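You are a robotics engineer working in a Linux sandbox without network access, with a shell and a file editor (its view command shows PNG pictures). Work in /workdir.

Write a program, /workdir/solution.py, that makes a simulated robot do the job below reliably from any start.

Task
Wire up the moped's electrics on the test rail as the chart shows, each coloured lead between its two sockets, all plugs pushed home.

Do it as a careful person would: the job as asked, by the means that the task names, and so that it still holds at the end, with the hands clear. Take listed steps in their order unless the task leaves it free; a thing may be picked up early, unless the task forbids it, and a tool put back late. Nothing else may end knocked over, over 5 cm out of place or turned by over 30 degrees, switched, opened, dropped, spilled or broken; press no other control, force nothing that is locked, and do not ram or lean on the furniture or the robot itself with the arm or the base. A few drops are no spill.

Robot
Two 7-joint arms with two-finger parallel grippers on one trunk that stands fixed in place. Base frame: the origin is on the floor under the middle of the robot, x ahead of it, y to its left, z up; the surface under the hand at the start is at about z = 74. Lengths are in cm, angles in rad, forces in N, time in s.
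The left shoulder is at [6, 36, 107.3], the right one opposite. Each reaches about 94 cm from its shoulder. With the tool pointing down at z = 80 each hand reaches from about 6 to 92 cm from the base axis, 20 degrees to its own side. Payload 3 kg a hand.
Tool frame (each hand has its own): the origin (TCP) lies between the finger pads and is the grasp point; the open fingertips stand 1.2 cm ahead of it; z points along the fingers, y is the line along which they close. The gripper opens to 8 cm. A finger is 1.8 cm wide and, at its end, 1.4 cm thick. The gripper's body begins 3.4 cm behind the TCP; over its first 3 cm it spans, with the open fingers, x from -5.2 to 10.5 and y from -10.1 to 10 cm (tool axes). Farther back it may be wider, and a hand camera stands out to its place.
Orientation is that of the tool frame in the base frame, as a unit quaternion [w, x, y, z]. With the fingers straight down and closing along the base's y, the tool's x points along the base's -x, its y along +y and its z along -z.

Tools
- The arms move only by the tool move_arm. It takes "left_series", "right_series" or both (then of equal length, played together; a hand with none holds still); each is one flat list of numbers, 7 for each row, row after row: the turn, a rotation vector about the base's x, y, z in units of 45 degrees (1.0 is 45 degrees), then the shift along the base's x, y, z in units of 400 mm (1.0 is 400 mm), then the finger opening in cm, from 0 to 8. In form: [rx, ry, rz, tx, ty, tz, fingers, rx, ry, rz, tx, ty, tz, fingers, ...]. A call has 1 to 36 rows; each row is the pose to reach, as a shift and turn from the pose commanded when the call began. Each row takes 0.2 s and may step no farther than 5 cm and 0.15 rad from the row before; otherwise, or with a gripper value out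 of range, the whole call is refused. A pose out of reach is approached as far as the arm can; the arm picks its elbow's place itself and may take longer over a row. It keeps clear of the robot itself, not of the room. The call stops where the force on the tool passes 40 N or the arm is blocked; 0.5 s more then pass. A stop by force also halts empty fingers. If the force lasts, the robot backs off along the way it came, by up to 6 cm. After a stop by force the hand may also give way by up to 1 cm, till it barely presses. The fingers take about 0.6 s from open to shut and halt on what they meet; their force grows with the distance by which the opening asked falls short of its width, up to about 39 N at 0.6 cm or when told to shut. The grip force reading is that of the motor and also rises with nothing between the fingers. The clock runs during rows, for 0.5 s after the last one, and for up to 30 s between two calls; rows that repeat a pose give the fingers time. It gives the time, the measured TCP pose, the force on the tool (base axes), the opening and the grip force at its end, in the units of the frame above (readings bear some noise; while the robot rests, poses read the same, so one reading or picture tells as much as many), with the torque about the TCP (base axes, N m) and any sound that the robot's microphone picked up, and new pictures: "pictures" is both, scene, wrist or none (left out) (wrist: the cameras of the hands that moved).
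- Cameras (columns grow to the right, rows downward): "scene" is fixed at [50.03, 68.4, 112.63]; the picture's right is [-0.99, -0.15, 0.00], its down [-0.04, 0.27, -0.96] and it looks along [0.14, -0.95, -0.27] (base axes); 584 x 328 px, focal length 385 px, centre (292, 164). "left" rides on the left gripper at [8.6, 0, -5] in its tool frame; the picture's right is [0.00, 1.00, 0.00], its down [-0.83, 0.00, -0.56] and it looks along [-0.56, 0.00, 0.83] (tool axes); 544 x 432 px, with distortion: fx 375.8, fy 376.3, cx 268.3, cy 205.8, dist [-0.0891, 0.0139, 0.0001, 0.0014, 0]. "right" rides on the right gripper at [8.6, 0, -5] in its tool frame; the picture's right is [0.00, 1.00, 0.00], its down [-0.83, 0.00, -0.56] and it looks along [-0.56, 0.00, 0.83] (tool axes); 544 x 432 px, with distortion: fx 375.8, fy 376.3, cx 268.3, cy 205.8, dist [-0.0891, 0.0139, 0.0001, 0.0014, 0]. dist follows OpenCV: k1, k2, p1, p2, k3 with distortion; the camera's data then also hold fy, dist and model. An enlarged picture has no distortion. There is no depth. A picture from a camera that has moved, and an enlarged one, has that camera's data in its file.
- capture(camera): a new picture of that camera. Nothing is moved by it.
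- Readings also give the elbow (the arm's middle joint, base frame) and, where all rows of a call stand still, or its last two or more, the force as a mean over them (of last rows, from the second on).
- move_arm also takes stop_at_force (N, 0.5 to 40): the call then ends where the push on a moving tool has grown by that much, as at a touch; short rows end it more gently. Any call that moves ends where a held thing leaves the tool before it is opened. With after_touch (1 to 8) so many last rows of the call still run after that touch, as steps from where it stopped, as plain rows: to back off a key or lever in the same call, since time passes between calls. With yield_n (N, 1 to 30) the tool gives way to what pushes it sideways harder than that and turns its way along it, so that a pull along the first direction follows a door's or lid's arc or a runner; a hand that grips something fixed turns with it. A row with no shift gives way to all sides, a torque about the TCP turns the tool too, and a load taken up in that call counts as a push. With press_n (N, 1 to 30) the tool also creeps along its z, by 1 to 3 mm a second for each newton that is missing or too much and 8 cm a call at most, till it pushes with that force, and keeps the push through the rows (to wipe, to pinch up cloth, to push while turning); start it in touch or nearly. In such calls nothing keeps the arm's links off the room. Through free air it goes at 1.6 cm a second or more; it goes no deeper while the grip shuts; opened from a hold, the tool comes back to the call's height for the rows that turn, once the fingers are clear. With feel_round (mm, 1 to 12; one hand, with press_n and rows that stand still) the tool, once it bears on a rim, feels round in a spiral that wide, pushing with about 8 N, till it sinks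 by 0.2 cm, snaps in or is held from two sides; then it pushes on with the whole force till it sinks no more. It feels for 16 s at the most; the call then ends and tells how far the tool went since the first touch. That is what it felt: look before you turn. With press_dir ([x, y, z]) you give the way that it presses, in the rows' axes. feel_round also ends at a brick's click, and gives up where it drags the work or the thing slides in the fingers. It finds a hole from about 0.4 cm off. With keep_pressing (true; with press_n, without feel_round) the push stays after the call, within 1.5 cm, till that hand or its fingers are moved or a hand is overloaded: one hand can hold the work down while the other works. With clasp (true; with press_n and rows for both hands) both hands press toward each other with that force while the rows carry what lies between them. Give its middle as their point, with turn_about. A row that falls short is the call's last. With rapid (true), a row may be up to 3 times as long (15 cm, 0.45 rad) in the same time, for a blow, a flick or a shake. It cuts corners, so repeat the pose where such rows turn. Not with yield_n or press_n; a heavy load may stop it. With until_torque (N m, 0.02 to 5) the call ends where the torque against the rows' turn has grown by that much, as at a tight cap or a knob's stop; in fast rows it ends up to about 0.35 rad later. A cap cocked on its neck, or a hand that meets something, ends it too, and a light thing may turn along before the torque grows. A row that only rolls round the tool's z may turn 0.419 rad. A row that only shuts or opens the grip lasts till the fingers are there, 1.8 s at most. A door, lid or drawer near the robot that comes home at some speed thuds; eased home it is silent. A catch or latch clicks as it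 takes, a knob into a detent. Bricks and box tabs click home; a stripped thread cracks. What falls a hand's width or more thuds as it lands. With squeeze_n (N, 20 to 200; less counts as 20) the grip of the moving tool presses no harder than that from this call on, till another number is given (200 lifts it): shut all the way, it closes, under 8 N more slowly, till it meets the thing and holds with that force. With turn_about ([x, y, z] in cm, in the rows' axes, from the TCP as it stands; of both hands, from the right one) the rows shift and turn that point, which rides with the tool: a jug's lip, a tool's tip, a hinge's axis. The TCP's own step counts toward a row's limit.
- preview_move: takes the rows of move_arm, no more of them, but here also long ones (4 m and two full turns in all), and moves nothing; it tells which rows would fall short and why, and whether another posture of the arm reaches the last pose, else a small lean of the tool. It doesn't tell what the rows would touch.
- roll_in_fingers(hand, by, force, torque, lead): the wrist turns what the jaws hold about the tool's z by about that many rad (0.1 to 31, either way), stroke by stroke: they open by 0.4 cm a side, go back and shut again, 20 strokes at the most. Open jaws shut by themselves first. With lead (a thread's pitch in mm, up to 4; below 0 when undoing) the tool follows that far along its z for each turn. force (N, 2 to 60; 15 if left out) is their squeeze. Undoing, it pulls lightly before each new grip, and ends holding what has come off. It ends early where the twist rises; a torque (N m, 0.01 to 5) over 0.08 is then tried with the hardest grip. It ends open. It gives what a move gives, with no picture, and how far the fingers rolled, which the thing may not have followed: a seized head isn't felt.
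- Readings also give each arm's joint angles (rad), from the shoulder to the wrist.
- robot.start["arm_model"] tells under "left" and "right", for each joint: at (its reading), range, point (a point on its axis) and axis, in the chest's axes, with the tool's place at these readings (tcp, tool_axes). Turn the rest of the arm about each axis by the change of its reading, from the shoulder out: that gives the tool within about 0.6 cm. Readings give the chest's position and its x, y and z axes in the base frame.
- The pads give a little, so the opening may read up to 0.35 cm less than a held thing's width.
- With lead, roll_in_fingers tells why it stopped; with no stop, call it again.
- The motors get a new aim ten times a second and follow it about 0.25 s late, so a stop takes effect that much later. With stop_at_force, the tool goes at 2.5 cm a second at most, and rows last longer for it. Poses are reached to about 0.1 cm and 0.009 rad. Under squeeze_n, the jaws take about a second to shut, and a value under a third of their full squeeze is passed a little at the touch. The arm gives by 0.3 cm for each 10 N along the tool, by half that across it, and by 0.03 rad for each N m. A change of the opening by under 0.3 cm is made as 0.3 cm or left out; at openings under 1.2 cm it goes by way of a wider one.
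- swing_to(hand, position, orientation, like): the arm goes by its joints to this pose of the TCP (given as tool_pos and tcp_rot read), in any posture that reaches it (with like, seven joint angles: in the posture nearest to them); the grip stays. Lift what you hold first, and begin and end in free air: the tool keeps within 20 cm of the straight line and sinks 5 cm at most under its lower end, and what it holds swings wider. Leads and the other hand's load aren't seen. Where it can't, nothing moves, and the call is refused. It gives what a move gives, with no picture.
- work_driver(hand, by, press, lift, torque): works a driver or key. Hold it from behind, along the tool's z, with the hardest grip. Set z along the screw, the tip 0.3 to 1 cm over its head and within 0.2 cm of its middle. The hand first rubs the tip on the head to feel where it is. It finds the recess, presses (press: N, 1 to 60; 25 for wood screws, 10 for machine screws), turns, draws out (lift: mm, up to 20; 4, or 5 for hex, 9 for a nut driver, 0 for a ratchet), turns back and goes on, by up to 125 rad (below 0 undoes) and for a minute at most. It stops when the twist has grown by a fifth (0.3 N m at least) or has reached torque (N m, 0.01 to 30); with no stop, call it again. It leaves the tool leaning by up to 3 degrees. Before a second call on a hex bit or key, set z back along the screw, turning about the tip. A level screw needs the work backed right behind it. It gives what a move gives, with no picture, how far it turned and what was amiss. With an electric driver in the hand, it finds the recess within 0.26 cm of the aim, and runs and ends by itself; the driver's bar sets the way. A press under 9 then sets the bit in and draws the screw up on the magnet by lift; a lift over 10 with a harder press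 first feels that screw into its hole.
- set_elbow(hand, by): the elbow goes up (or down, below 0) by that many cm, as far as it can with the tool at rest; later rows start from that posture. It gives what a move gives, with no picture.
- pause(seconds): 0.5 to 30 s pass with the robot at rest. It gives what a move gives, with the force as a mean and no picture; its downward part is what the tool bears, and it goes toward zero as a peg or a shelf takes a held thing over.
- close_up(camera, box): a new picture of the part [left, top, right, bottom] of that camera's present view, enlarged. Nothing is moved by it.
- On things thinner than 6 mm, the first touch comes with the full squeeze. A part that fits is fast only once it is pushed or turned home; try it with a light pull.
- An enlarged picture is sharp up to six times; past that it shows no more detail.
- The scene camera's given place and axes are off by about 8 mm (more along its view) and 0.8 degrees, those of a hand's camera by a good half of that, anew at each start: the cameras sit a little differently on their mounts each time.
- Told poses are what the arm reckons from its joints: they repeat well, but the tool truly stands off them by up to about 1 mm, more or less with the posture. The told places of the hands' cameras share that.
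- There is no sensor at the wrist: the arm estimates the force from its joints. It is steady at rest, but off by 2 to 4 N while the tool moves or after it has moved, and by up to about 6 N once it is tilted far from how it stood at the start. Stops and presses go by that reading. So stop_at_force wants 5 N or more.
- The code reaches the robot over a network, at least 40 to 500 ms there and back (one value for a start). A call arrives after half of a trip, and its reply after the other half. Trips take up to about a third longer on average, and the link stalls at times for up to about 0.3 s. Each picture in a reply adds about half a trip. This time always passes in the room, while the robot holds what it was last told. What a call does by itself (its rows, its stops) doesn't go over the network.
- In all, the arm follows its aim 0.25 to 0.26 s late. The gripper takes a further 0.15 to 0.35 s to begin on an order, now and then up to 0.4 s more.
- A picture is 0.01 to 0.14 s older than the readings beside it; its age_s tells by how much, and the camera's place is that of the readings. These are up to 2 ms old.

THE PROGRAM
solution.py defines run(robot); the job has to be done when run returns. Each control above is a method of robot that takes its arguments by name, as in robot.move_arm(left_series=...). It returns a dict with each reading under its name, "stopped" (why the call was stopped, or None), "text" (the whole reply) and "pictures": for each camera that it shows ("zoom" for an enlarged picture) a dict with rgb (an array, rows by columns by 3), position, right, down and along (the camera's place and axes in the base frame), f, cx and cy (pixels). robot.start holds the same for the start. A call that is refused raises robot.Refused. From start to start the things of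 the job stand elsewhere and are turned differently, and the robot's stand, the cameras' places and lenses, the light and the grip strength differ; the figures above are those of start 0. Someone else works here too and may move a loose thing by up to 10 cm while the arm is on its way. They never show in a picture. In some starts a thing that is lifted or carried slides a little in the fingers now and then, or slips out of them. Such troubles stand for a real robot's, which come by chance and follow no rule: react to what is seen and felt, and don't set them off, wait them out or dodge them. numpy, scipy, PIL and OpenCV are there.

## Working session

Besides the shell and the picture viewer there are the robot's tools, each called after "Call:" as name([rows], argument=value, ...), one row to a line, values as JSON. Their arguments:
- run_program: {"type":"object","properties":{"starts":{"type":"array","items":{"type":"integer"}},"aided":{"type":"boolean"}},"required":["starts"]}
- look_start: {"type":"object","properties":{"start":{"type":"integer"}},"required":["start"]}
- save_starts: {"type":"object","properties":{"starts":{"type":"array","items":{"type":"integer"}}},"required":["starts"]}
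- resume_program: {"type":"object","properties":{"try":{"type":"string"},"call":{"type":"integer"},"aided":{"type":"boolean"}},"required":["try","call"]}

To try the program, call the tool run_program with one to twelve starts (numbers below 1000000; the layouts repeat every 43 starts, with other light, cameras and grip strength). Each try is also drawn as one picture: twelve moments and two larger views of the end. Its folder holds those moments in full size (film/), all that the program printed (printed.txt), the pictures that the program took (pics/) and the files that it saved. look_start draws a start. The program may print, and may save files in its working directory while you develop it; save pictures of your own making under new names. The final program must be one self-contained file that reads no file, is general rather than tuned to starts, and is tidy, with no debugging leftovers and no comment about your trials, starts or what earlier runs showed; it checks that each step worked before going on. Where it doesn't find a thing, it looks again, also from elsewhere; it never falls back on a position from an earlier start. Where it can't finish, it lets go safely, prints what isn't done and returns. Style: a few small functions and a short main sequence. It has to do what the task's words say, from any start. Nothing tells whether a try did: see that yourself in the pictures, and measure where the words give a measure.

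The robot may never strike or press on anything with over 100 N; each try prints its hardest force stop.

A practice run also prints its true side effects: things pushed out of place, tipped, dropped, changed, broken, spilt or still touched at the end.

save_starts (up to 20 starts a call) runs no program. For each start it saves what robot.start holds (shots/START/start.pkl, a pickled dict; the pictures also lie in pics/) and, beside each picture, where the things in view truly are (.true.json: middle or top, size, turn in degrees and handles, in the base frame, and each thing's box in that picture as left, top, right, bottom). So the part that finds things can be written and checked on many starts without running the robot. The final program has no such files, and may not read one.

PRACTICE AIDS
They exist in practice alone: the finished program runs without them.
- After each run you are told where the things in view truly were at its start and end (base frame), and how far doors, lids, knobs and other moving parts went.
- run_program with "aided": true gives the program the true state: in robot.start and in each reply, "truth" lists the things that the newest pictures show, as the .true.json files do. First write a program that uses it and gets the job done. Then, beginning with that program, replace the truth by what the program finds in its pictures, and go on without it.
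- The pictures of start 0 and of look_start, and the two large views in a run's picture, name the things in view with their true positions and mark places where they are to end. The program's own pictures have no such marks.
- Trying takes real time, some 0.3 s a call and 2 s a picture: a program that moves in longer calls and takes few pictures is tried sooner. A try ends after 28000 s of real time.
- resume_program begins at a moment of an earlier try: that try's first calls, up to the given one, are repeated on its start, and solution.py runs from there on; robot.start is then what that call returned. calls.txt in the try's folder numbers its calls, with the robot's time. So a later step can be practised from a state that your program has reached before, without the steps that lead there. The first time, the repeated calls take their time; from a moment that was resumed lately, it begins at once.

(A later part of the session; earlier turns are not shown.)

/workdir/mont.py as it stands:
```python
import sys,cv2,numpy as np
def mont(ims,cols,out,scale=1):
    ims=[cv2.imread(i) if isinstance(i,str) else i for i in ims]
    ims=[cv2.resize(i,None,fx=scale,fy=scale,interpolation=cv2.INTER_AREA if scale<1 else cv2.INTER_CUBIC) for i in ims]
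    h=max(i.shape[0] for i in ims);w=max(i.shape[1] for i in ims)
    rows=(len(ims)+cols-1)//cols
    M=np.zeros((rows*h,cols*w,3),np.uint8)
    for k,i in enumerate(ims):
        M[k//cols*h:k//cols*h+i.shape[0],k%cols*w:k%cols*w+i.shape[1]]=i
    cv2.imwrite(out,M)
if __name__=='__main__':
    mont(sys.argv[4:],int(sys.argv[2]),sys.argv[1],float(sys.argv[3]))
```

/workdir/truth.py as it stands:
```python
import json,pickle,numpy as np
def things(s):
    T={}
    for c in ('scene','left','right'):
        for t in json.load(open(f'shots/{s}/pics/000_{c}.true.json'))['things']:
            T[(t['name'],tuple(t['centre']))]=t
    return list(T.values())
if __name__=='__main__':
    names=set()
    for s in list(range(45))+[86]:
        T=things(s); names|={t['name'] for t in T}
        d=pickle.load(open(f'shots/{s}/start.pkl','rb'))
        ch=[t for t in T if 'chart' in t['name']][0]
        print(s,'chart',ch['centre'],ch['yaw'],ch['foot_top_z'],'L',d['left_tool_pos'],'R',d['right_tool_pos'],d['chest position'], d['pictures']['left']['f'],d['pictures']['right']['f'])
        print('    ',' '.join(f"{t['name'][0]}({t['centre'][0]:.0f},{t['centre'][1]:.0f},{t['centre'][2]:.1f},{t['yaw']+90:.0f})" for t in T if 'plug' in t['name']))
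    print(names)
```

View /workdir/tmp/a.png

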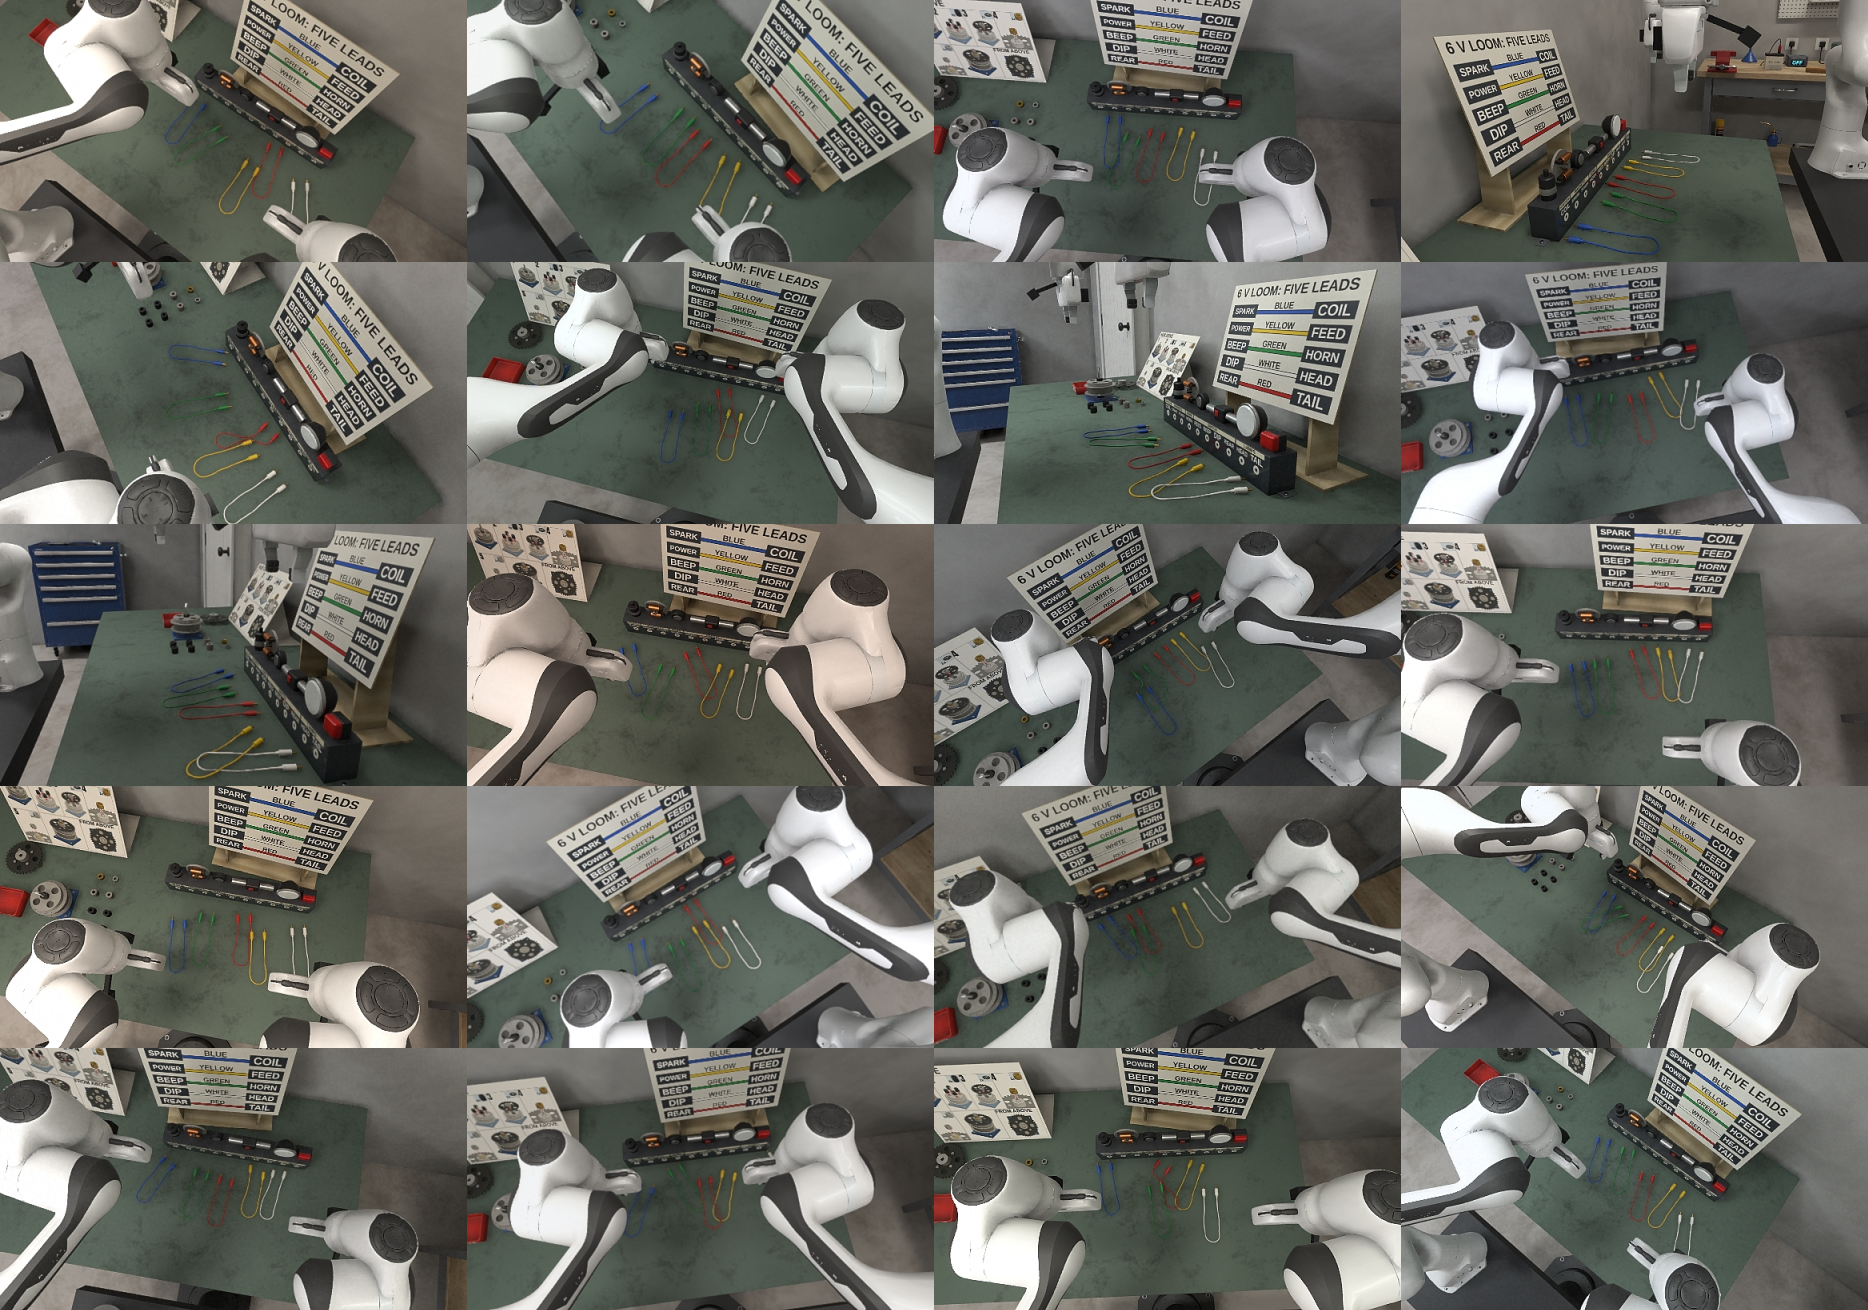

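View /workdir/tmp/b.png

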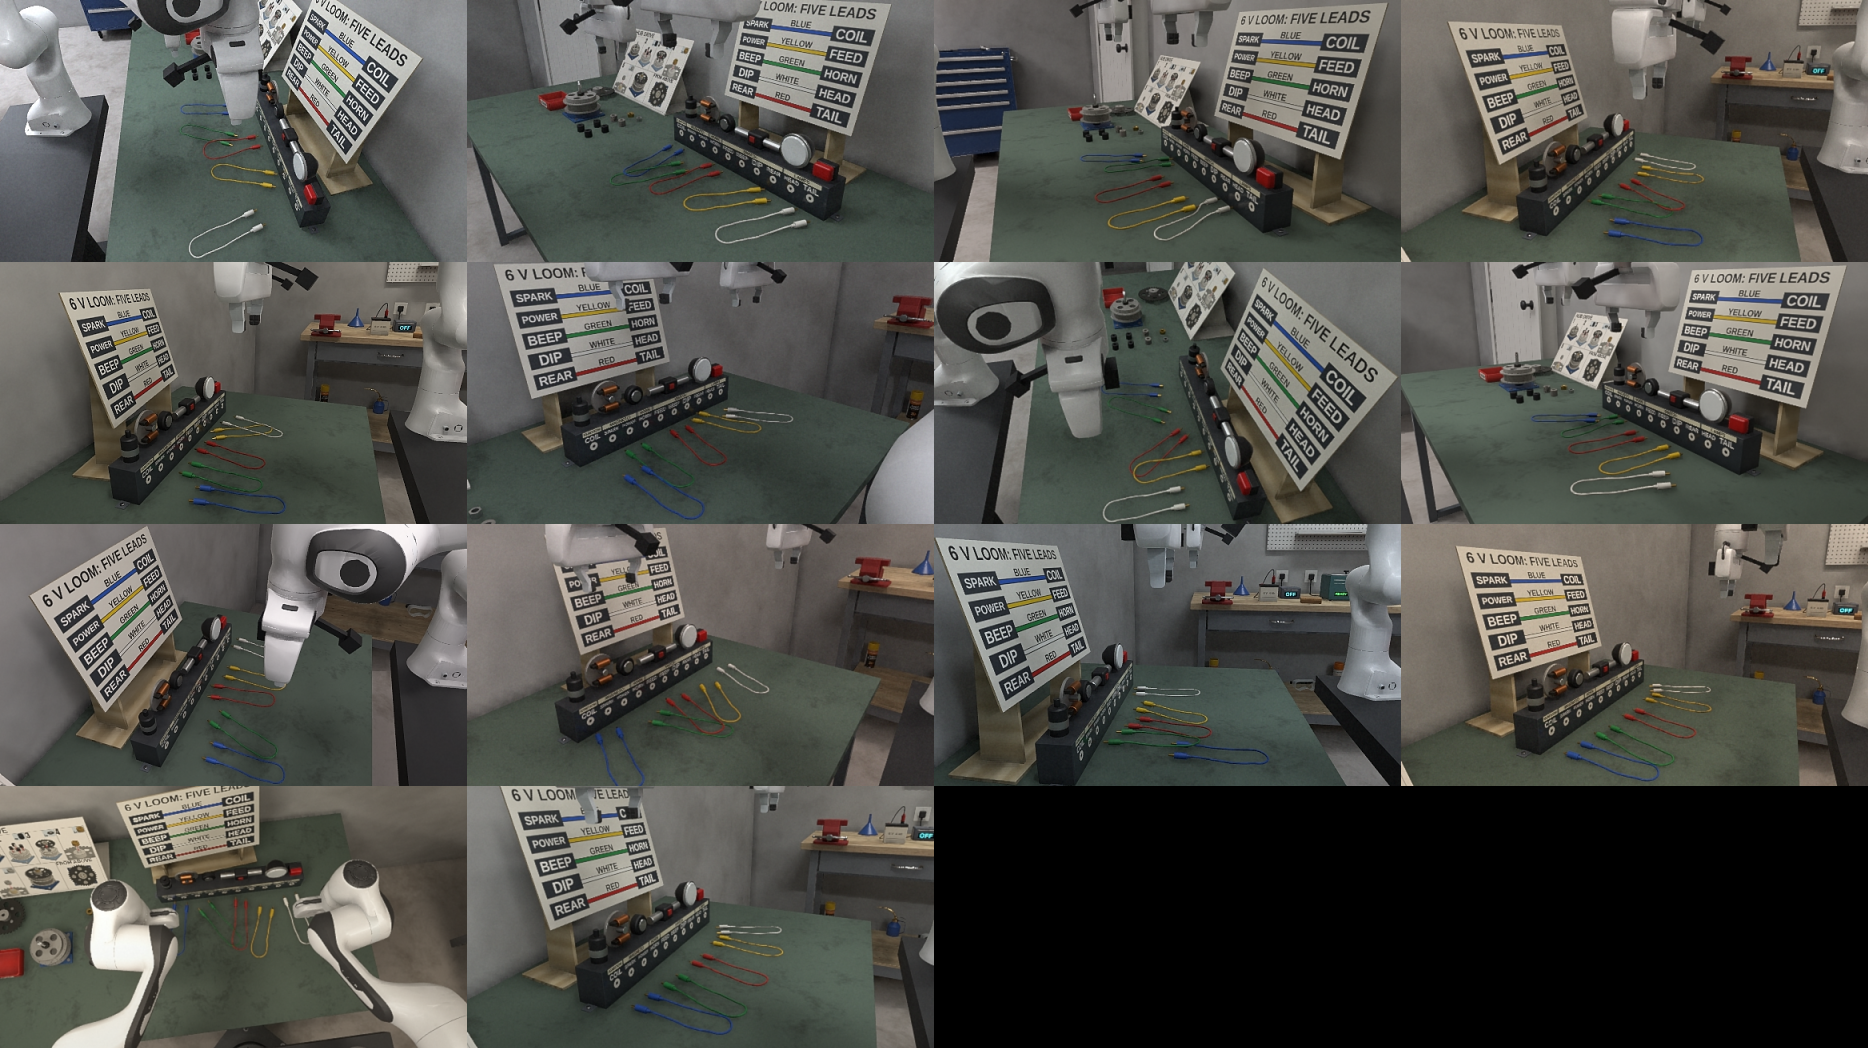

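```bash
cd /workdir; sed -i "s/ch=\[t for t in T if 'chart' in t\['name'\]\]\[0\]/ch=([t for t in T if 'chart' in t['name']]+[dict(centre=0,yaw=0,foot_top_z=0)])[0]/" truth.py; python3 truth.py
```

```text
0 chart [93.2, -5.7, 95.8] -94.0 [74.0, 117.6] L [60.31, 12.05, 113.29] R [49.16, -37.48, 108.24] [-0.01, 0.0, 107.29] 375.8 375.8
     b(68,15,74.6,-2) b(68,10,74.6,-2) y(65,-20,74.6,-1) y(65,-25,74.6,-1) g(67,5,74.6,-16) g(66,1,74.6,-16) w(66,-29,74.6,27) w(68,-33,74.6,27) r(66,-7,74.6,-11) r(64,-12,74.6,-11)
1 chart 0 0 0 L [54.96, 24.91, 113.61] R [47.01, -23.92, 113.44] [-0.01, -0.0, 107.3] 375.8 375.8
     b(72,22,74.6,-11) b(71,18,74.6,-11) y(67,-10,74.6,-16) y(65,-15,74.6,-20) g(69,12,74.6,34) g(71,8,74.6,32) w(69,-20,74.6,10) w(70,-25,74.6,10) r(71,-1,74.6,-7) r(70,-5,74.6,-7)
2 chart [89.2, 7.3, 95.8] -90.0 [74.0, 117.6] L [62.98, 28.94, 110.4] R [54.86, -28.71, 108.9] [-0.0, -0.0, 107.3] 375.8 375.8
     b(65,26,74.6,-1) b(65,22,74.6,-1) y(64,-9,74.6,26) y(66,-13,74.6,25) g(60,10,74.6,30) g(62,6,74.6,30) w(65,-19,74.7,-17) w(62,-23,74.6,-18) r(70,-4,74.6,23) r(72,-9,74.6,22)
3 chart [91.1, 0.3, 95.8] -88.0 [74.0, 117.6] L [57.23, 18.33, 108.03] R [52.1, -17.94, 115.75] [-0.01, 0.0, 107.31] 375.8 375.8
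     b(71,25,74.6,12) b(72,20,74.6,11) y(65,-8,74.6,-20) y(63,-12,74.6,-27) g(68,13,74.6,-19) g(66,9,74.6,-22) w(64,-21,74.6,-27) w(62,-25,74.6,-27) r(72,-8,74.6,-16) r(71,-13,74.6,-15)
4 chart 0 0 0 L [53.1, 18.33, 114.74] R [55.1, -21.67, 108.41] [0.01, 0.0, 107.31] 375.8 375.8
     b(66,27,74.6,9) b(67,23,74.6,9) y(71,-7,74.6,-9) y(70,-12,74.6,-9) g(61,5,74.7,-14) g(60,0,74.6,-14) w(64,-21,74.6,-18) w(63,-26,74.6,-18) r(70,7,74.6,-1) r(70,2,74.6,-1)
5 chart 0 0 0 L [50.32, 23.83, 112.29] R [56.39, -14.29, 115.95] [-0.0, 0.01, 107.31] 375.8 375.8
     b(77,32,74.6,5) b(77,27,74.6,5) y(70,-4,74.6,15) y(72,-9,74.6,15) g(74,18,74.6,-27) g(71,14,74.6,-27) w(71,-16,74.6,-5) w(71,-21,74.6,-8) r(72,5,74.6,-4) r(72,0,74.6,-4)
6 chart [95.1, -0.3, 95.8] -94.0 [74.0, 117.6] L [65.94, 21.18, 109.19] R [64.6, -20.83, 110.37] [0.01, 0.01, 107.32] 375.8 375.8
     b(75,26,74.6,-15) b(74,21,74.6,-15) y(74,-10,74.6,-7) y(74,-15,74.6,-7) g(68,12,74.6,-21) g(66,8,74.6,-21) w(64,-18,74.6,16) w(66,-23,74.6,16) r(77,13,74.6,-22) r(75,8,74.6,-22)
7 chart 0 0 0 L [53.67, 33.98, 110.03] R [50.01, -13.59, 110.17] [-0.01, 0.0, 107.28] 375.8 375.8
     b(62,32,74.6,4) b(63,28,74.6,4) y(68,3,74.6,-15) y(66,-2,74.6,-15) g(69,24,74.6,-4) g(69,19,74.6,-4) w(68,-13,74.6,17) w(69,-17,74.6,17) r(66,15,74.6,-6) r(66,10,74.6,-6)
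8 chart 0 0 0 L [58.42, 33.73, 113.65] R [54.46, -22.98, 106.33] [-0.0, -0.01, 107.29] 375.8 375.8
     b(65,26,74.6,-31) b(62,22,74.6,-30) y(65,-5,74.6,25) y(67,-10,74.6,25) g(61,16,74.6,13) g(62,11,74.6,13) w(69,-15,74.6,11) w(70,-20,74.6,11) r(70,7,74.6,-3) r(70,2,74.6,-3)
9 chart [91.3, -9.0, 95.8] -84.0 [74.0, 117.6] L [52.75, 20.37, 114.74] R [58.85, -28.56, 107.82] [-0.0, 0.01, 107.3] 375.8 375.8
     b(64,22,74.6,-9) b(64,17,74.6,-9) y(68,-9,74.6,16) y(70,-14,74.6,17) g(71,11,74.6,-13) g(70,6,74.6,-13) w(66,-21,74.6,-26) w(64,-26,74.6,-33) r(69,2,74.6,-8) r(69,-3,74.6,-8)
10 chart [90.2, -4.1, 95.8] -90.0 [74.0, 117.6] L [45.53, 23.85, 113.34] R [65.05, -22.52, 108.41] [0.01, 0.02, 107.3] 375.8 375.8
     b(71,24,74.6,-7) b(70,20,74.6,-7) y(65,-9,74.6,-22) y(63,-14,74.6,-22) g(69,13,74.6,26) g(71,9,74.6,25) w(70,-22,74.6,17) w(72,-26,74.6,17) r(68,4,74.7,4) r(69,-0,74.6,4)
11 chart 0 0 0 L [48.97, 24.92, 116.17] R [49.15, -17.37, 111.96] [0.0, 0.01, 107.31] 375.8 375.8
     b(70,32,74.6,-7) b(70,27,74.6,-7) y(68,6,74.6,-1) y(67,1,74.6,-1) g(71,21,74.6,-2) g(68,17,74.6,-4) w(65,-6,74.6,-17) w(64,-10,74.6,-17) r(75,13,74.6,-8) r(75,8,74.6,-11)
12 chart [90.0, -2.4, 95.8] -94.0 [74.0, 117.6] L [59.01, 19.5, 113.53] R [48.94, -25.64, 112.78] [-0.02, 0.01, 107.29] 375.8 375.8
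     b(70,25,74.6,0) b(70,20,74.6,0) y(61,-4,74.6,2) y(61,-9,74.6,2) g(65,12,74.6,-23) g(64,7,74.6,-23) w(64,-22,74.6,31) w(67,-26,74.6,31) r(71,-8,74.6,14) r(72,-13,74.6,14)
13 chart 0 0 0 L [49.66, 17.0, 107.73] R [50.28, -26.52, 106.22] [-0.01, 0.01, 107.31] 375.8 375.8
     b(66,26,74.6,1) b(66,21,74.6,1) y(68,-7,74.6,24) y(70,-12,74.6,24) g(68,12,74.6,10) g(69,8,74.6,10) w(67,-22,74.6,18) w(68,-26,74.6,18) r(68,4,74.6,6) r(68,-1,74.6,6)
14 chart 0 0 0 L [46.77, 23.76, 106.66] R [48.2, -20.37, 108.37] [0.01, 0.02, 107.29] 375.8 375.8
     b(71,21,74.6,3) b(71,16,74.6,3) y(69,-7,74.6,-13) y(68,-11,74.6,-13) g(65,13,74.7,-17) g(63,9,74.6,-17) w(61,-15,74.6,-7) w(61,-20,74.6,-7) r(67,4,74.6,-12) r(66,-0,74.6,-12)
15 chart 0 0 0 L [48.6, 20.05, 111.21] R [63.58, -25.93, 109.3] [-0.0, 0.01, 107.29] 375.8 375.8
     b(71,22,74.6,2) b(71,17,74.6,2) y(71,-15,74.6,-2) y(70,-20,74.6,-2) g(69,6,74.6,-10) g(69,1,74.6,-10) w(67,-24,74.6,5) w(67,-29,74.6,5) r(72,-4,74.6,-7) r(71,-8,74.6,-7)
16 chart 0 0 0 L [57.27, 20.46, 114.26] R [45.25, -32.1, 111.47] [0.0, 0.01, 107.31] 375.8 375.8
     b(77,15,74.6,-39) b(74,11,74.6,-39) y(68,-17,74.6,-10) y(67,-22,74.6,-10) g(69,1,74.6,-17) g(68,-4,74.6,-17) w(70,-29,74.6,5) w(70,-34,74.6,5) r(75,-15,74.6,16) r(77,-20,74.6,16)
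17 chart [91.8, -4.3, 95.8] -94.0 [74.0, 117.6] L [61.97, 22.88, 108.72] R [62.7, -24.39, 111.99] [0.0, 0.0, 107.3] 375.8 375.8
     b(57,15,74.6,3) b(57,10,74.6,3) y(62,-7,74.7,-4) y(62,-12,74.6,-2) g(62,5,74.6,7) g(62,1,74.6,7) w(71,-18,74.6,-14) w(70,-23,74.6,-14) r(70,-1,74.6,19) r(71,-6,74.6,19)
18 chart 0 0 0 L [45.6, 29.82, 109.08] R [52.22, -12.04, 112.52] [0.0, 0.02, 107.29] 375.8 375.8
     b(65,28,74.6,-11) b(64,23,74.6,-11) y(66,-2,74.6,21) y(67,-6,74.6,17) g(64,16,74.6,-30) g(62,12,74.6,-30) w(72,-15,74.6,-15) w(70,-19,74.6,-16) r(71,7,74.6,5) r(71,2,74.6,5)
19 chart 0 0 0 L [61.9, 17.3, 116.37] R [45.63, -32.45, 114.9] [-0.01, 0.02, 107.31] 375.8 375.8
     b(69,15,74.6,2) b(69,11,74.6,2) y(71,-18,74.6,16) y(72,-23,74.6,14) g(68,3,74.6,-18) g(67,-2,74.6,-18) w(67,-32,74.6,-22) w(66,-36,74.6,-21) r(65,-9,74.6,4) r(65,-14,74.6,4)
20 chart 0 0 0 L [49.26, 15.46, 115.76] R [63.8, -27.31, 113.89] [0.0, -0.01, 107.29] 375.8 375.8
     b(67,27,74.6,23) b(69,23,74.6,23) y(65,-8,74.6,33) y(66,-13,74.6,36) g(65,15,74.6,9) g(66,11,74.6,9) w(71,-18,74.6,-10) w(70,-22,74.6,-10) r(70,4,74.6,-8) r(69,-0,74.6,-8)
21 chart 0 0 0 L [45.23, 27.42, 115.33] R [55.39, -14.84, 113.3] [-0.0, -0.02, 107.29] 375.8 375.8
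     b(66,37,74.6,28) b(68,33,74.6,28) y(66,1,74.6,-11) y(65,-4,74.6,-13) g(62,22,74.6,-9) g(62,17,74.6,-9) w(68,-9,74.6,-5) w(68,-14,74.6,-5) r(68,13,74.6,32) r(71,9,74.6,33)
22 chart 0 0 0 L [65.04, 22.61, 106.04] R [54.95, -22.37, 106.23] [-0.01, 0.01, 107.3] 375.8 375.8
     b(58,10,74.6,2) b(58,6,74.7,2) y(69,-14,74.6,7) y(70,-18,74.6,7) g(66,7,74.6,10) g(67,2,74.6,10) w(60,-22,74.7,-11) w(59,-27,74.6,-10) r(68,-5,74.6,9) r(69,-9,74.6,9)
23 chart 0 0 0 L [57.57, 15.15, 113.01] R [44.02, -26.53, 112.71] [-0.03, -0.01, 107.31] 375.8 375.8
     b(69,12,74.6,16) b(70,8,74.6,16) y(76,-19,74.7,12) y(75,-24,74.7,11) g(70,4,74.6,9) g(71,-1,74.6,9) w(76,-30,74.6,-13) w(75,-35,74.6,-15) r(74,-9,74.6,20) r(76,-14,74.6,20)
24 chart 0 0 0 L [50.44, 13.12, 107.43] R [50.62, -30.06, 116.14] [-0.0, 0.01, 107.28] 375.8 375.8
     b(66,13,74.6,10) b(67,8,74.6,10) y(68,-17,74.6,9) y(68,-22,74.6,9) g(71,3,74.6,1) g(71,-2,74.6,1) w(72,-32,74.6,12) w(73,-37,74.6,12) r(73,-11,74.6,11) r(74,-16,74.6,11)
25 chart 0 0 0 L [50.79, 12.35, 109.81] R [59.1, -32.32, 113.01] [0.0, -0.0, 107.3] 375.8 375.8
     b(70,13,74.6,-15) b(69,9,74.6,-15) y(63,-11,74.6,1) y(63,-16,74.7,3) g(62,0,74.6,-7) g(61,-4,74.6,-6) w(57,-21,74.6,1) w(57,-25,74.6,1) r(72,-12,74.6,3) r(72,-17,74.6,3)
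26 chart 0 0 0 L [59.19, 34.7, 109.69] R [48.4, -20.02, 107.08] [0.0, -0.0, 107.3] 375.8 375.8
     b(71,26,74.6,19) b(72,22,74.6,19) y(65,-3,74.6,1) y(65,-8,74.6,1) g(63,16,74.6,-3) g(63,11,74.6,-5) w(70,-15,74.6,11) w(71,-20,74.6,11) r(70,15,74.6,7) r(70,10,74.6,7)
27 chart [91.3, -1.9, 95.8] -98.0 [74.0, 117.6] L [66.83, 19.03, 107.74] R [53.29, -34.59, 111.09] [-0.0, -0.01, 107.29] 375.8 375.8
     b(68,20,74.6,9) b(70,15,74.6,12) y(69,-11,74.6,-6) y(68,-16,74.6,-6) g(67,10,74.7,-31) g(65,6,74.6,-33) w(62,-15,74.6,0) w(62,-20,74.6,0) r(69,-2,74.6,-7) r(68,-6,74.6,-7)
28 chart [93.2, 9.2, 95.8] -85.0 [74.0, 117.6] L [61.48, 27.56, 114.96] R [51.92, -25.9, 109.75] [-0.01, -0.0, 107.3] 375.8 375.8
     b(69,28,74.6,-26) b(67,24,74.6,-26) y(72,-6,74.6,3) y(70,-12,74.6,-1) g(67,14,74.6,-8) g(66,10,74.6,-8) w(71,-15,74.6,-8) w(71,-20,74.6,-10) r(65,5,74.6,-6) r(65,-0,74.6,-6)
29 chart 0 0 0 L [54.04, 20.4, 109.81] R [52.17, -23.29, 110.73] [-0.01, -0.02, 107.31] 375.8 375.8
     b(66,18,74.6,-24) b(64,14,74.6,-24) y(67,-13,74.6,-20) y(66,-18,74.6,-20) g(70,6,74.6,22) g(72,2,74.6,22) w(70,-29,74.6,24) w(72,-33,74.6,24) r(65,-4,74.6,5) r(65,-8,74.6,-2)
30 chart 0 0 0 L [51.81, 26.78, 112.46] R [47.1, -24.93, 113.95] [-0.0, 0.01, 107.31] 375.8 375.8
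     b(71,28,74.6,9) b(72,24,74.6,9) y(72,-7,74.6,-23) y(70,-12,74.6,-23) g(62,9,74.6,8) g(63,4,74.6,8) w(60,-11,74.6,-1) w(60,-16,74.6,-1) r(72,6,74.6,-36) r(69,2,74.6,-36)
31 chart 0 0 0 L [52.16, 17.63, 111.57] R [46.76, -21.62, 112.05] [0.0, 0.01, 107.32] 375.8 375.8
     b(71,26,74.6,26) b(74,22,74.6,26) y(75,-11,74.6,-1) y(74,-16,74.6,0) g(74,15,74.6,24) g(76,11,74.6,24) w(66,-20,74.6,28) w(68,-24,74.6,28) r(70,2,74.6,24) r(72,-2,74.6,24)
32 chart 0 0 0 L [48.41, 22.35, 107.18] R [57.78, -14.7, 113.89] [0.0, 0.01, 107.29] 375.8 375.8
     b(65,31,74.6,-15) b(64,27,74.6,-15) y(72,-4,74.6,-24) y(70,-8,74.6,-24) g(63,15,74.6,-31) g(61,11,74.6,-31) w(62,-16,74.6,15) w(64,-20,74.6,15) r(70,13,74.6,4) r(70,8,74.6,4)
33 chart 0 0 0 L [57.31, 16.38, 106.53] R [47.17, -26.99, 115.63] [0.01, -0.01, 107.32] 375.8 375.8
     b(74,18,74.6,11) b(75,14,74.6,10) y(77,-15,74.6,-31) y(74,-19,74.6,-31) g(70,8,74.7,-20) g(68,4,74.6,-21) w(76,-26,74.6,-22) w(74,-30,74.6,-22) r(76,2,74.6,-15) r(75,-3,74.6,-15)
34 chart 0 0 0 L [58.21, 20.01, 111.44] R [56.81, -28.53, 112.34] [-0.01, 0.0, 107.3] 375.8 375.8
     b(66,24,74.6,-30) b(64,20,74.6,-30) y(65,-8,74.6,3) y(65,-13,74.6,3) g(72,18,74.6,-17) g(71,13,74.6,-16) w(72,-12,74.6,6) w(72,-17,74.6,6) r(65,6,74.6,8) r(65,1,74.6,8)
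35 chart 0 0 0 L [51.98, 32.94, 107.71] R [55.6, -23.96, 115.39] [-0.0, 0.01, 107.3] 375.8 375.8
     b(61,27,74.6,8) b(62,23,74.6,8) y(65,-3,74.6,3) y(66,-8,74.6,3) g(71,17,74.6,2) g(69,13,74.6,6) w(70,-13,74.6,-3) w(70,-18,74.6,-3) r(67,6,74.6,-20) r(65,3,74.6,-26)
36 chart [92.4, 2.2, 95.8] -82.0 [74.0, 117.6] L [52.37, 22.26, 113.5] R [62.2, -19.28, 112.51] [0.0, 0.0, 107.3] 375.8 375.8
     b(63,23,74.6,8) b(63,18,74.6,8) y(69,-6,74.6,33) y(72,-11,74.6,37) g(70,14,74.6,-3) g(69,10,74.6,-3) w(71,-16,74.7,-11) w(68,-22,74.6,-14) r(71,3,74.6,-11) r(70,-2,74.6,-11)
37 chart [92.5, 14.3, 95.8] -92.0 [74.0, 117.6] L [57.14, 25.0, 112.67] R [64.92, -16.73, 108.06] [0.01, -0.0, 107.3] 375.8 375.8
     b(62,28,74.6,0) b(62,23,74.6,0) y(70,-3,74.6,21) y(72,-7,74.6,21) g(70,22,74.6,-4) g(70,17,74.6,-3) w(65,-11,74.6,33) w(68,-15,74.6,33) r(70,7,74.6,-15) r(68,3,74.6,-15)
38 chart 0 0 0 L [50.74, 25.23, 111.21] R [47.17, -20.54, 111.76] [0.02, -0.01, 107.28] 375.8 375.8
     b(66,23,74.6,-18) b(64,18,74.6,-18) y(72,-7,74.6,3) y(71,-12,74.6,2) g(66,11,74.6,-36) g(63,7,74.6,-36) w(63,-17,74.6,-1) w(63,-22,74.6,-1) r(68,2,74.6,28) r(69,-1,74.6,35)
39 chart [92.8, -12.2, 95.8] -89.0 [74.0, 117.6] L [56.12, 19.58, 109.11] R [52.29, -17.37, 105.65] [-0.0, -0.01, 107.29] 375.8 375.8
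     b(68,22,74.6,-39) b(65,18,74.6,-39) y(70,-8,74.6,-8) y(69,-13,74.6,-8) g(72,17,74.6,-13) g(71,12,74.6,-13) w(60,-18,74.6,-28) w(58,-22,74.6,-28) r(69,4,74.6,-11) r(68,-1,74.6,-11)
40 chart 0 0 0 L [48.54, 20.36, 110.23] R [51.74, -19.15, 108.31] [-0.0, -0.01, 107.3] 375.8 375.8
     b(64,22,74.6,0) b(63,17,74.6,-2) y(69,-8,74.6,1) y(69,-13,74.6,1) g(67,11,74.6,-20) g(65,7,74.6,-21) w(72,-24,74.6,-6) w(71,-29,74.6,-6) r(70,1,74.6,8) r(71,-3,74.6,8)
41 chart 0 0 0 L [62.78, 27.79, 111.97] R [49.45, -18.42, 111.23] [0.0, 0.03, 107.3] 375.8 375.8
     b(72,29,74.6,-26) b(70,24,74.6,-26) y(66,-5,74.6,-37) y(63,-9,74.6,-37) g(65,16,74.6,19) g(66,12,74.7,17) w(68,-18,74.6,-19) w(67,-22,74.6,-19) r(69,7,74.6,-16) r(67,2,74.6,-14)
42 chart 0 0 0 L [62.66, 28.18, 112.45] R [60.34, -27.84, 113.14] [0.0, 0.0, 107.32] 375.8 375.8
     b(61,11,74.6,-1) b(61,6,74.6,-1) y(73,-11,74.6,-17) y(72,-16,74.6,-20) g(76,7,74.6,5) g(74,2,74.6,7) w(76,-23,74.6,6) w(76,-28,74.6,6) r(73,-1,74.6,-1) r(71,-6,74.6,-7)
43 chart 0 0 0 L [33.22, 4.85, 114.55] R [45.43, -27.08, 107.31] [0.0, 0.0, 107.29] 375.8 375.8
     b(68,15,74.6,-2) b(68,10,74.6,-2) y(65,-20,74.6,-1) y(65,-25,74.6,-1) g(67,5,74.6,-16) g(66,1,74.6,-16) w(66,-29,74.6,27) w(68,-33,74.6,27) r(66,-7,74.6,-11) r(64,-12,74.6,-11)
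44 chart 0 0 0 L [54.57, 26.05, 113.51] R [53.46, -24.37, 111.2] [0.01, -0.01, 107.31] 375.8 375.8
     b(72,22,74.6,-11) b(71,18,74.6,-11) y(67,-10,74.6,-16) y(65,-15,74.6,-20) g(69,12,74.6,34) g(71,8,74.6,32) w(69,-20,74.6,10) w(70,-25,74.6,10) r(71,-1,74.6,-7) r(70,-5,74.6,-7)
86 chart 0 0 0 L [66.08, 20.26, 112.81] R [54.96, -31.33, 111.78] [-0.01, 0.02, 107.29] 375.8 375.8
     b(68,15,74.6,-2) b(68,10,74.6,-2) y(65,-20,74.6,-1) y(65,-25,74.6,-1) g(67,5,74.6,-16) g(66,1,74.6,-16) w(66,-29,74.6,27) w(68,-33,74.6,27) r(66,-7,74.6,-12) r(64,-12,74.6,-11)
{'yellow plug', 'red lead', 'white plug', 'green lead', 'green plug', 'blue plug', 'yellow lead', 'wiring chart', 'new bush', 'white lead', 'blue lead', 'red plug'}
```

```bash
cd /workdir; cat > lib_explore.py <<'E'
import numpy as np, pickle
from scipy.spatial.transform import Rotation as Rot
def R_of(q): return Rot.from_quat([q[1],q[2],q[3],q[0]])
def tool_rot(yaw,tilt):
    return Rot.from_euler('z',yaw,degrees=True)*Rot.from_euler('y',180-tilt,degrees=True)
class Bot:
    def __init__(s,robot):
        s.r=robot; s.last=robot.start; s.grip={h:robot.start[h+'_grip_width'] for h in('left','right')}; s.log=[]
    def pos(s,h): return np.array(s.last[h+'_tool_pos'])
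    def rot(s,h): return R_of(s.last[h+'_tcp_rot'])
    def go(s,h,p=None,R=None,grip=None,step=4.0,hold=0,**kw):
        p0,R0=s.pos(h),s.rot(h)
        d=np.zeros(3) if p is None else np.array(p,float)-p0
        rv=np.zeros(3) if R is None else (R*R0.inv()).as_rotvec()
        if grip is not None: s.grip[h]=grip
        n=int(max(1,np.ceil(np.linalg.norm(d)/step),np.ceil(np.linalg.norm(rv)/0.13)))
        rows=[]
        for k in list(range(1,n+1))+[n]*hold:
            rows+=list(rv*k/n/(np.pi/4))+list(d*k/n/40)+[min(8,s.grip[h])]
        s.last=s.r.move_arm(**{h+'_series':[float(x) for x in rows]},**kw)
        print('go',h,s.last[h+'_tool_pos'],s.last[h+'_force'],s.last[h+'_grip_width'],s.last['stopped'])
        return s.last
    def cap(s,c,box=None,tag=''):
        r=s.r.capture(camera=c) if box is None else s.r.close_up(camera=c,box=box)
        p=list(r['pictures'].values())[0]
        s.log.append((tag,c,box,p,{k:v for k,v in s.last.items() if k not in('pictures','arm_model')}))
        return p
    def save(s): pickle.dump(s.log,open('log.pkl','wb'))
E
cat lib_explore.py > solution.py; cat >> solution.py <<'E'
def run(robot):
    b=Bot(robot)
    b.cap('scene',[120,130,300,310]); b.cap('scene',[220,0,420,110])
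    r=robot.capture(camera='right'); print(r['text']); print(r.keys())
    b.go('left',[50,20,110])
    for p,t in (([58,-25,95],20),([58,-12,95],20),([60,-12,84],20),([62,-25,82],10)):
        b.go('right',p,tool_rot(0,t)); print(b.last['text'])
        b.cap('right'); b.cap('right',[136,108,408,324])
    b.cap('scene'); b.cap('scene',[220,100,420,230])
    b.go('right',[55,-25,100])
    b.go('left',[58,5,95],tool_rot(0,20)); b.cap('left'); b.cap('left',[136,108,408,324])
    b.go('left',[62,12,82],tool_rot(0,15)); b.cap('left'); b.cap('left',[136,108,408,324]); b.cap('scene'); b.cap('scene',[150,120,400,310])
    r=robot.close_up(camera='left',box=[200,200,290,270]); print(r['text']); print({k:(v if k!='rgb' else v.shape) for k,v in r['pictures']['zoom'].items()})
    b.save()
E
```

```text
(no output)
```

Call:
run_program(starts=[0])

```text
start 0: the program ran to its end; ended at 25 s after 28 calls; force stops 0; side effects: none; picture: runs/005_start0/film.png
truly, at the start (base frame, cm): blue lead middle [56.9, 13.1, 74.3]; blue plug middle [67.7, 15.2, 74.6], turned -92.0 degrees; blue plug middle [67.6, 10.4, 74.6], turned -92.0 degrees; yellow lead middle [54.3, -22.6, 74.3]; yellow plug middle [65.1, -20.4, 74.6], turned -91.0 degrees; yellow plug middle [65.0, -25.2, 74.6], turned -91.0 degrees; green lead middle [55.8, 6.0, 74.3]; green plug middle [66.8, 5.3, 74.6], turned -106.0 degrees; green plug middle [65.5, 0.7, 74.6], turned -106.0 degrees; white lead middle [57.7, -36.1, 74.3]; white plug middle [66.2, -29.1, 74.6], turned -63.0 degrees; white plug middle [68.4, -33.4, 74.6], turned -63.0 degrees; red lead middle [54.5, -7.1, 74.3]; red plug middle [65.5, -6.9, 74.6], turned -101.0 degrees; red plug middle [64.5, -11.6, 74.6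], turned -101.0 degrees; wiring chart middle [93.2, -5.7, 95.8], turned -94.0 degrees
truly, at the end (base frame, cm): blue lead middle [56.9, 13.1, 74.3]; blue plug middle [67.7, 15.2, 74.6], turned -92.0 degrees; blue plug middle [67.6, 10.4, 74.6], turned -92.0 degrees; yellow lead middle [54.3, -22.6, 74.3]; yellow plug middle [65.1, -20.4, 74.6], turned -91.0 degrees; yellow plug middle [65.0, -25.2, 74.6], turned -91.0 degrees; green lead middle [55.8, 6.0, 74.3]; green plug middle [66.8, 5.3, 74.6], turned -106.0 degrees; green plug middle [65.5, 0.7, 74.6], turned -106.0 degrees; white lead middle [57.7, -36.1, 74.3]; white plug middle [66.2, -29.1, 74.6], turned -63.0 degrees; white plug middle [68.4, -33.4, 74.6], turned -63.0 degrees; red lead middle [54.5, -7.1, 74.3]; red plug middle [65.5, -6.9, 74.6], turned -101.0 degrees; red plug middle [64.5, -11.6, 74.6], turned -101.0 degrees; wiring chart middle [93.2, -5.7, 95.8], turned -94.0 degrees
right_torque: [0.24, -0.05, 0.04]
right_grip_width: 7.99
right_grip_force: 0.0
right_joint angles: [0.199, 0.15, 0.227, 2.323, -0.476, 0.389, 0.831]
right_elbow: [18.09, -31.71, 137.3]
right joints allow a turn about the tool's z of: [1.222, -4.887]
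chest position: [-0.02, -0.01, 107.29]
chest axes: [[1.0, 0.0, 0.0001], [0.0, 1.0, 0.0001], [-0.0001, -0.0001, 1.0]]
go right [60.01, -12.0, 83.93] [-2.2, 0.0, -1.6] 7.99 None
clock: 10.6
left_tool_pos: [50.05, 19.9, 109.99]
left_tcp_rot: [0.0, 0.0, 1.0, 0.001]
left_force: [-0.6, -0.4, -0.8]
left_torque: [0.07, -0.07, -0.06]
left_grip_width: 7.99
left_grip_force: 0.2
left_joint angles: [0.302, -0.257, 0.045, 2.278, 0.012, 1.122, 0.34]
left_elbow: [5.82, 35.67, 140.0]
right_tool_pos: [60.01, -12.0, 83.93]
right_tcp_rot: [0.172, -0.001, 0.985, 0.003]
right_force: [-2.2, 0.0, -1.6]
right_torque: [0.08, -0.4, 0.04]
right_grip_width: 7.99
right_grip_force: 0.2
right_joint angles: [0.307, 0.445, 0.054, 2.222, -0.75, 0.199, 1.066]
right_elbow: [25.9, -29.21, 132.31]
right joints allow a turn about the tool's z of: [2.443, -5.061]
chest position: [-0.02, 0.0, 107.29]
chest axes: [[1.0, 0.0, 0.0001], [0.0, 1.0, 0.0], [-0.0001, 0.0, 1.0]]
go right [61.96, -25.01, 81.99] [-0.4, -2.5, -0.1] 7.99 None
clock: 13.1
left_tool_pos: [50.07, 19.89, 109.97]
left_tcp_rot: [0.0, 0.0, 1.0, 0.0]
left_force: [-0.2, -0.5, 0.5]
left_torque: [0.12, -0.06, -0.08]
left_grip_width: 7.99
left_grip_force: 0.0
left_joint angles: [0.302, -0.257, 0.045, 2.276, 0.012, 1.122, 0.34]
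left_elbow: [5.82, 35.67, 140.0]
right_tool_pos: [61.96, -25.01, 81.99]
right_tcp_rot: [0.087, 0.001, 0.996, 0.001]
right_force: [-0.4, -2.5, -0.1]
right_torque: [0.31, 0.01, -0.1]
right_grip_width: 7.99
right_grip_force: 0.1
right_joint angles: [-0.115, 0.471, 0.267, 2.236, -0.476, 0.305, 0.559]
right_elbow: [27.48, -36.31, 131.81]
right joints allow a turn about the tool's z of: [2.618, -4.712]
chest position: [-0.02, 0.01, 107.29]
chest axes: [[1.0, 0.0, 0.0001], [0.0, 1.0, -0.0001], [-0.0001, 0.0001, 1.0]]
go right [54.98, -24.99, 100.0] [-2.9, -0.9, -1.9] 7.99 None
go left [57.98, 5.03, 95.01] [-0.2, 0.3, 0.1] 7.99 None
go left [62.0, 12.05, 82.03] [-1.9, 0.2, 0.0] 7.99 None
6.01 times; it has an f, cx and cy of its own
{'position': array([52.46, 11.9 , 84.64]), 'right': array([-0.0054,  1.    , -0.0017]), 'down': array([0.6474, 0.0049, 0.7621]), 'along': array([ 0.7621,  0.003 , -0.6474]), 'f': 2259.9, 'cx': 413.4, 'cy': 41.2, 'age_s': 0.033, 'rgb': (435, 544, 3)}
```

```bash
cd /workdir; ls runs/005_start0 runs/005_start0/pics; head -30 runs/005_start0/printed.txt; cat runs/005_start0/calls.txt | cut -c1-150; python3 mont.py tmp/a.png 3 1 $(ls runs/005_start0/pics/*.png | sed -n 1,12p);  python3 mont.py tmp/b.png 3 1 $(ls runs/005_start0/pics/*.png | sed -n 13,30p)
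```

```text
runs/005_start0:
calls.txt
film
film.png
log.pkl
pics
printed.txt
solution.py

runs/005_start0/pics:
000_left.json
000_left.png
000_right.json
000_right.png
000_scene.json
000_scene.png
001_zoom.json
001_zoom.png
002_zoom.json
002_zoom.png
003_right.json
003_right.png
007_right.json
007_right.png
008_zoom.json
008_zoom.png
010_right.json
010_right.png
011_zoom.json
011_zoom.png
014_right.json
014_right.png
015_zoom.json
015_zoom.png
017_right.json
017_right.png
018_zoom.json
018_zoom.png
019_scene.json
019_scene.png
020_zoom.json
020_zoom.png
023_left.json
023_left.png
024_zoom.json
024_zoom.png
027_left.json
027_left.png
028_zoom.json
028_zoom.png
029_scene.json
029_scene.png
030_zoom.json
030_zoom.png
031_zoom.json
031_zoom.png
taken
dict_keys(['stopped', 'text', 'taken', 'pictures'])
go left [50.01, 19.95, 109.94] [-0.2, 0.4, 1.0] 7.99 None
go right [57.94, -24.99, 95.08] [-2.4, -2.4, -1.0] 7.99 None
clock: 5.6
left_tool_pos: [50.04, 19.93, 109.99]
left_tcp_rot: [0.0, 0.0, 1.0, 0.001]
left_force: [-0.9, -0.8, 0.1]
left_torque: [0.08, -0.07, 0.03]
left_grip_width: 7.99
left_grip_force: 0.0
left_joint angles: [0.302, -0.257, 0.045, 2.278, 0.012, 1.122, 0.34]
left_elbow: [5.82, 35.67, 140.0]
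right_tool_pos: [57.94, -24.99, 95.08]
right_tcp_rot: [0.174, 0.003, 0.985, -0.001]
right_force: [-2.4, -2.4, -1.0]
right_torque: [0.41, -0.42, 0.01]
right_grip_width: 7.99
right_grip_force: 0.0
right_joint angles: [0.028, 0.037, 0.166, 2.496, -0.279, 0.276, 0.452]
right_elbow: [15.21, -34.41, 138.59]
right joints allow a turn about the tool's z of: [1.571, -4.014]
chest position: [-0.04, 0.0, 107.29]
chest axes: [[1.0, 0.0, 0.0003], [0.0, 1.0, 0.0], [-0.0003, 0.0, 1.0]]
go right [58.04, -12.04, 94.95] [-1.7, -3.1, -0.3] 7.99 None
clock: 8.1
left_tool_pos: [50.06, 19.91, 109.98]
left_tcp_rot: [0.0, 0.0, 1.0, 0.001]
left_force: [-0.4, -0.9, 0.5]
left_torque: [0.09, -0.02, -0.02]
1 0.2 s close_up
2 0.6 s close_up
3 1.1 s capture
4 3.6 s move_arm
5 5.6 s move_arm
6 5.9 s capture
7 6.3 s close_up
8 8.1 s move_arm
9 8.6 s capture
10 9.0 s close_up
11 10.6 s move_arm
12 10.9 s capture
13 11.3 s close_up
14 13.1 s move_arm
15 13.4 s capture
16 14.0 s close_up
17 14.5 s capture
18 15.0 s close_up
19 17.1 s move_arm
20 19.1 s move_arm
21 19.4 s capture
22 19.8 s close_up
23 22.4 s move_arm
24 22.7 s capture
25 23.2 s close_up
26 23.7 s capture
27 24.1 s close_up
28 24.6 s close_up
```

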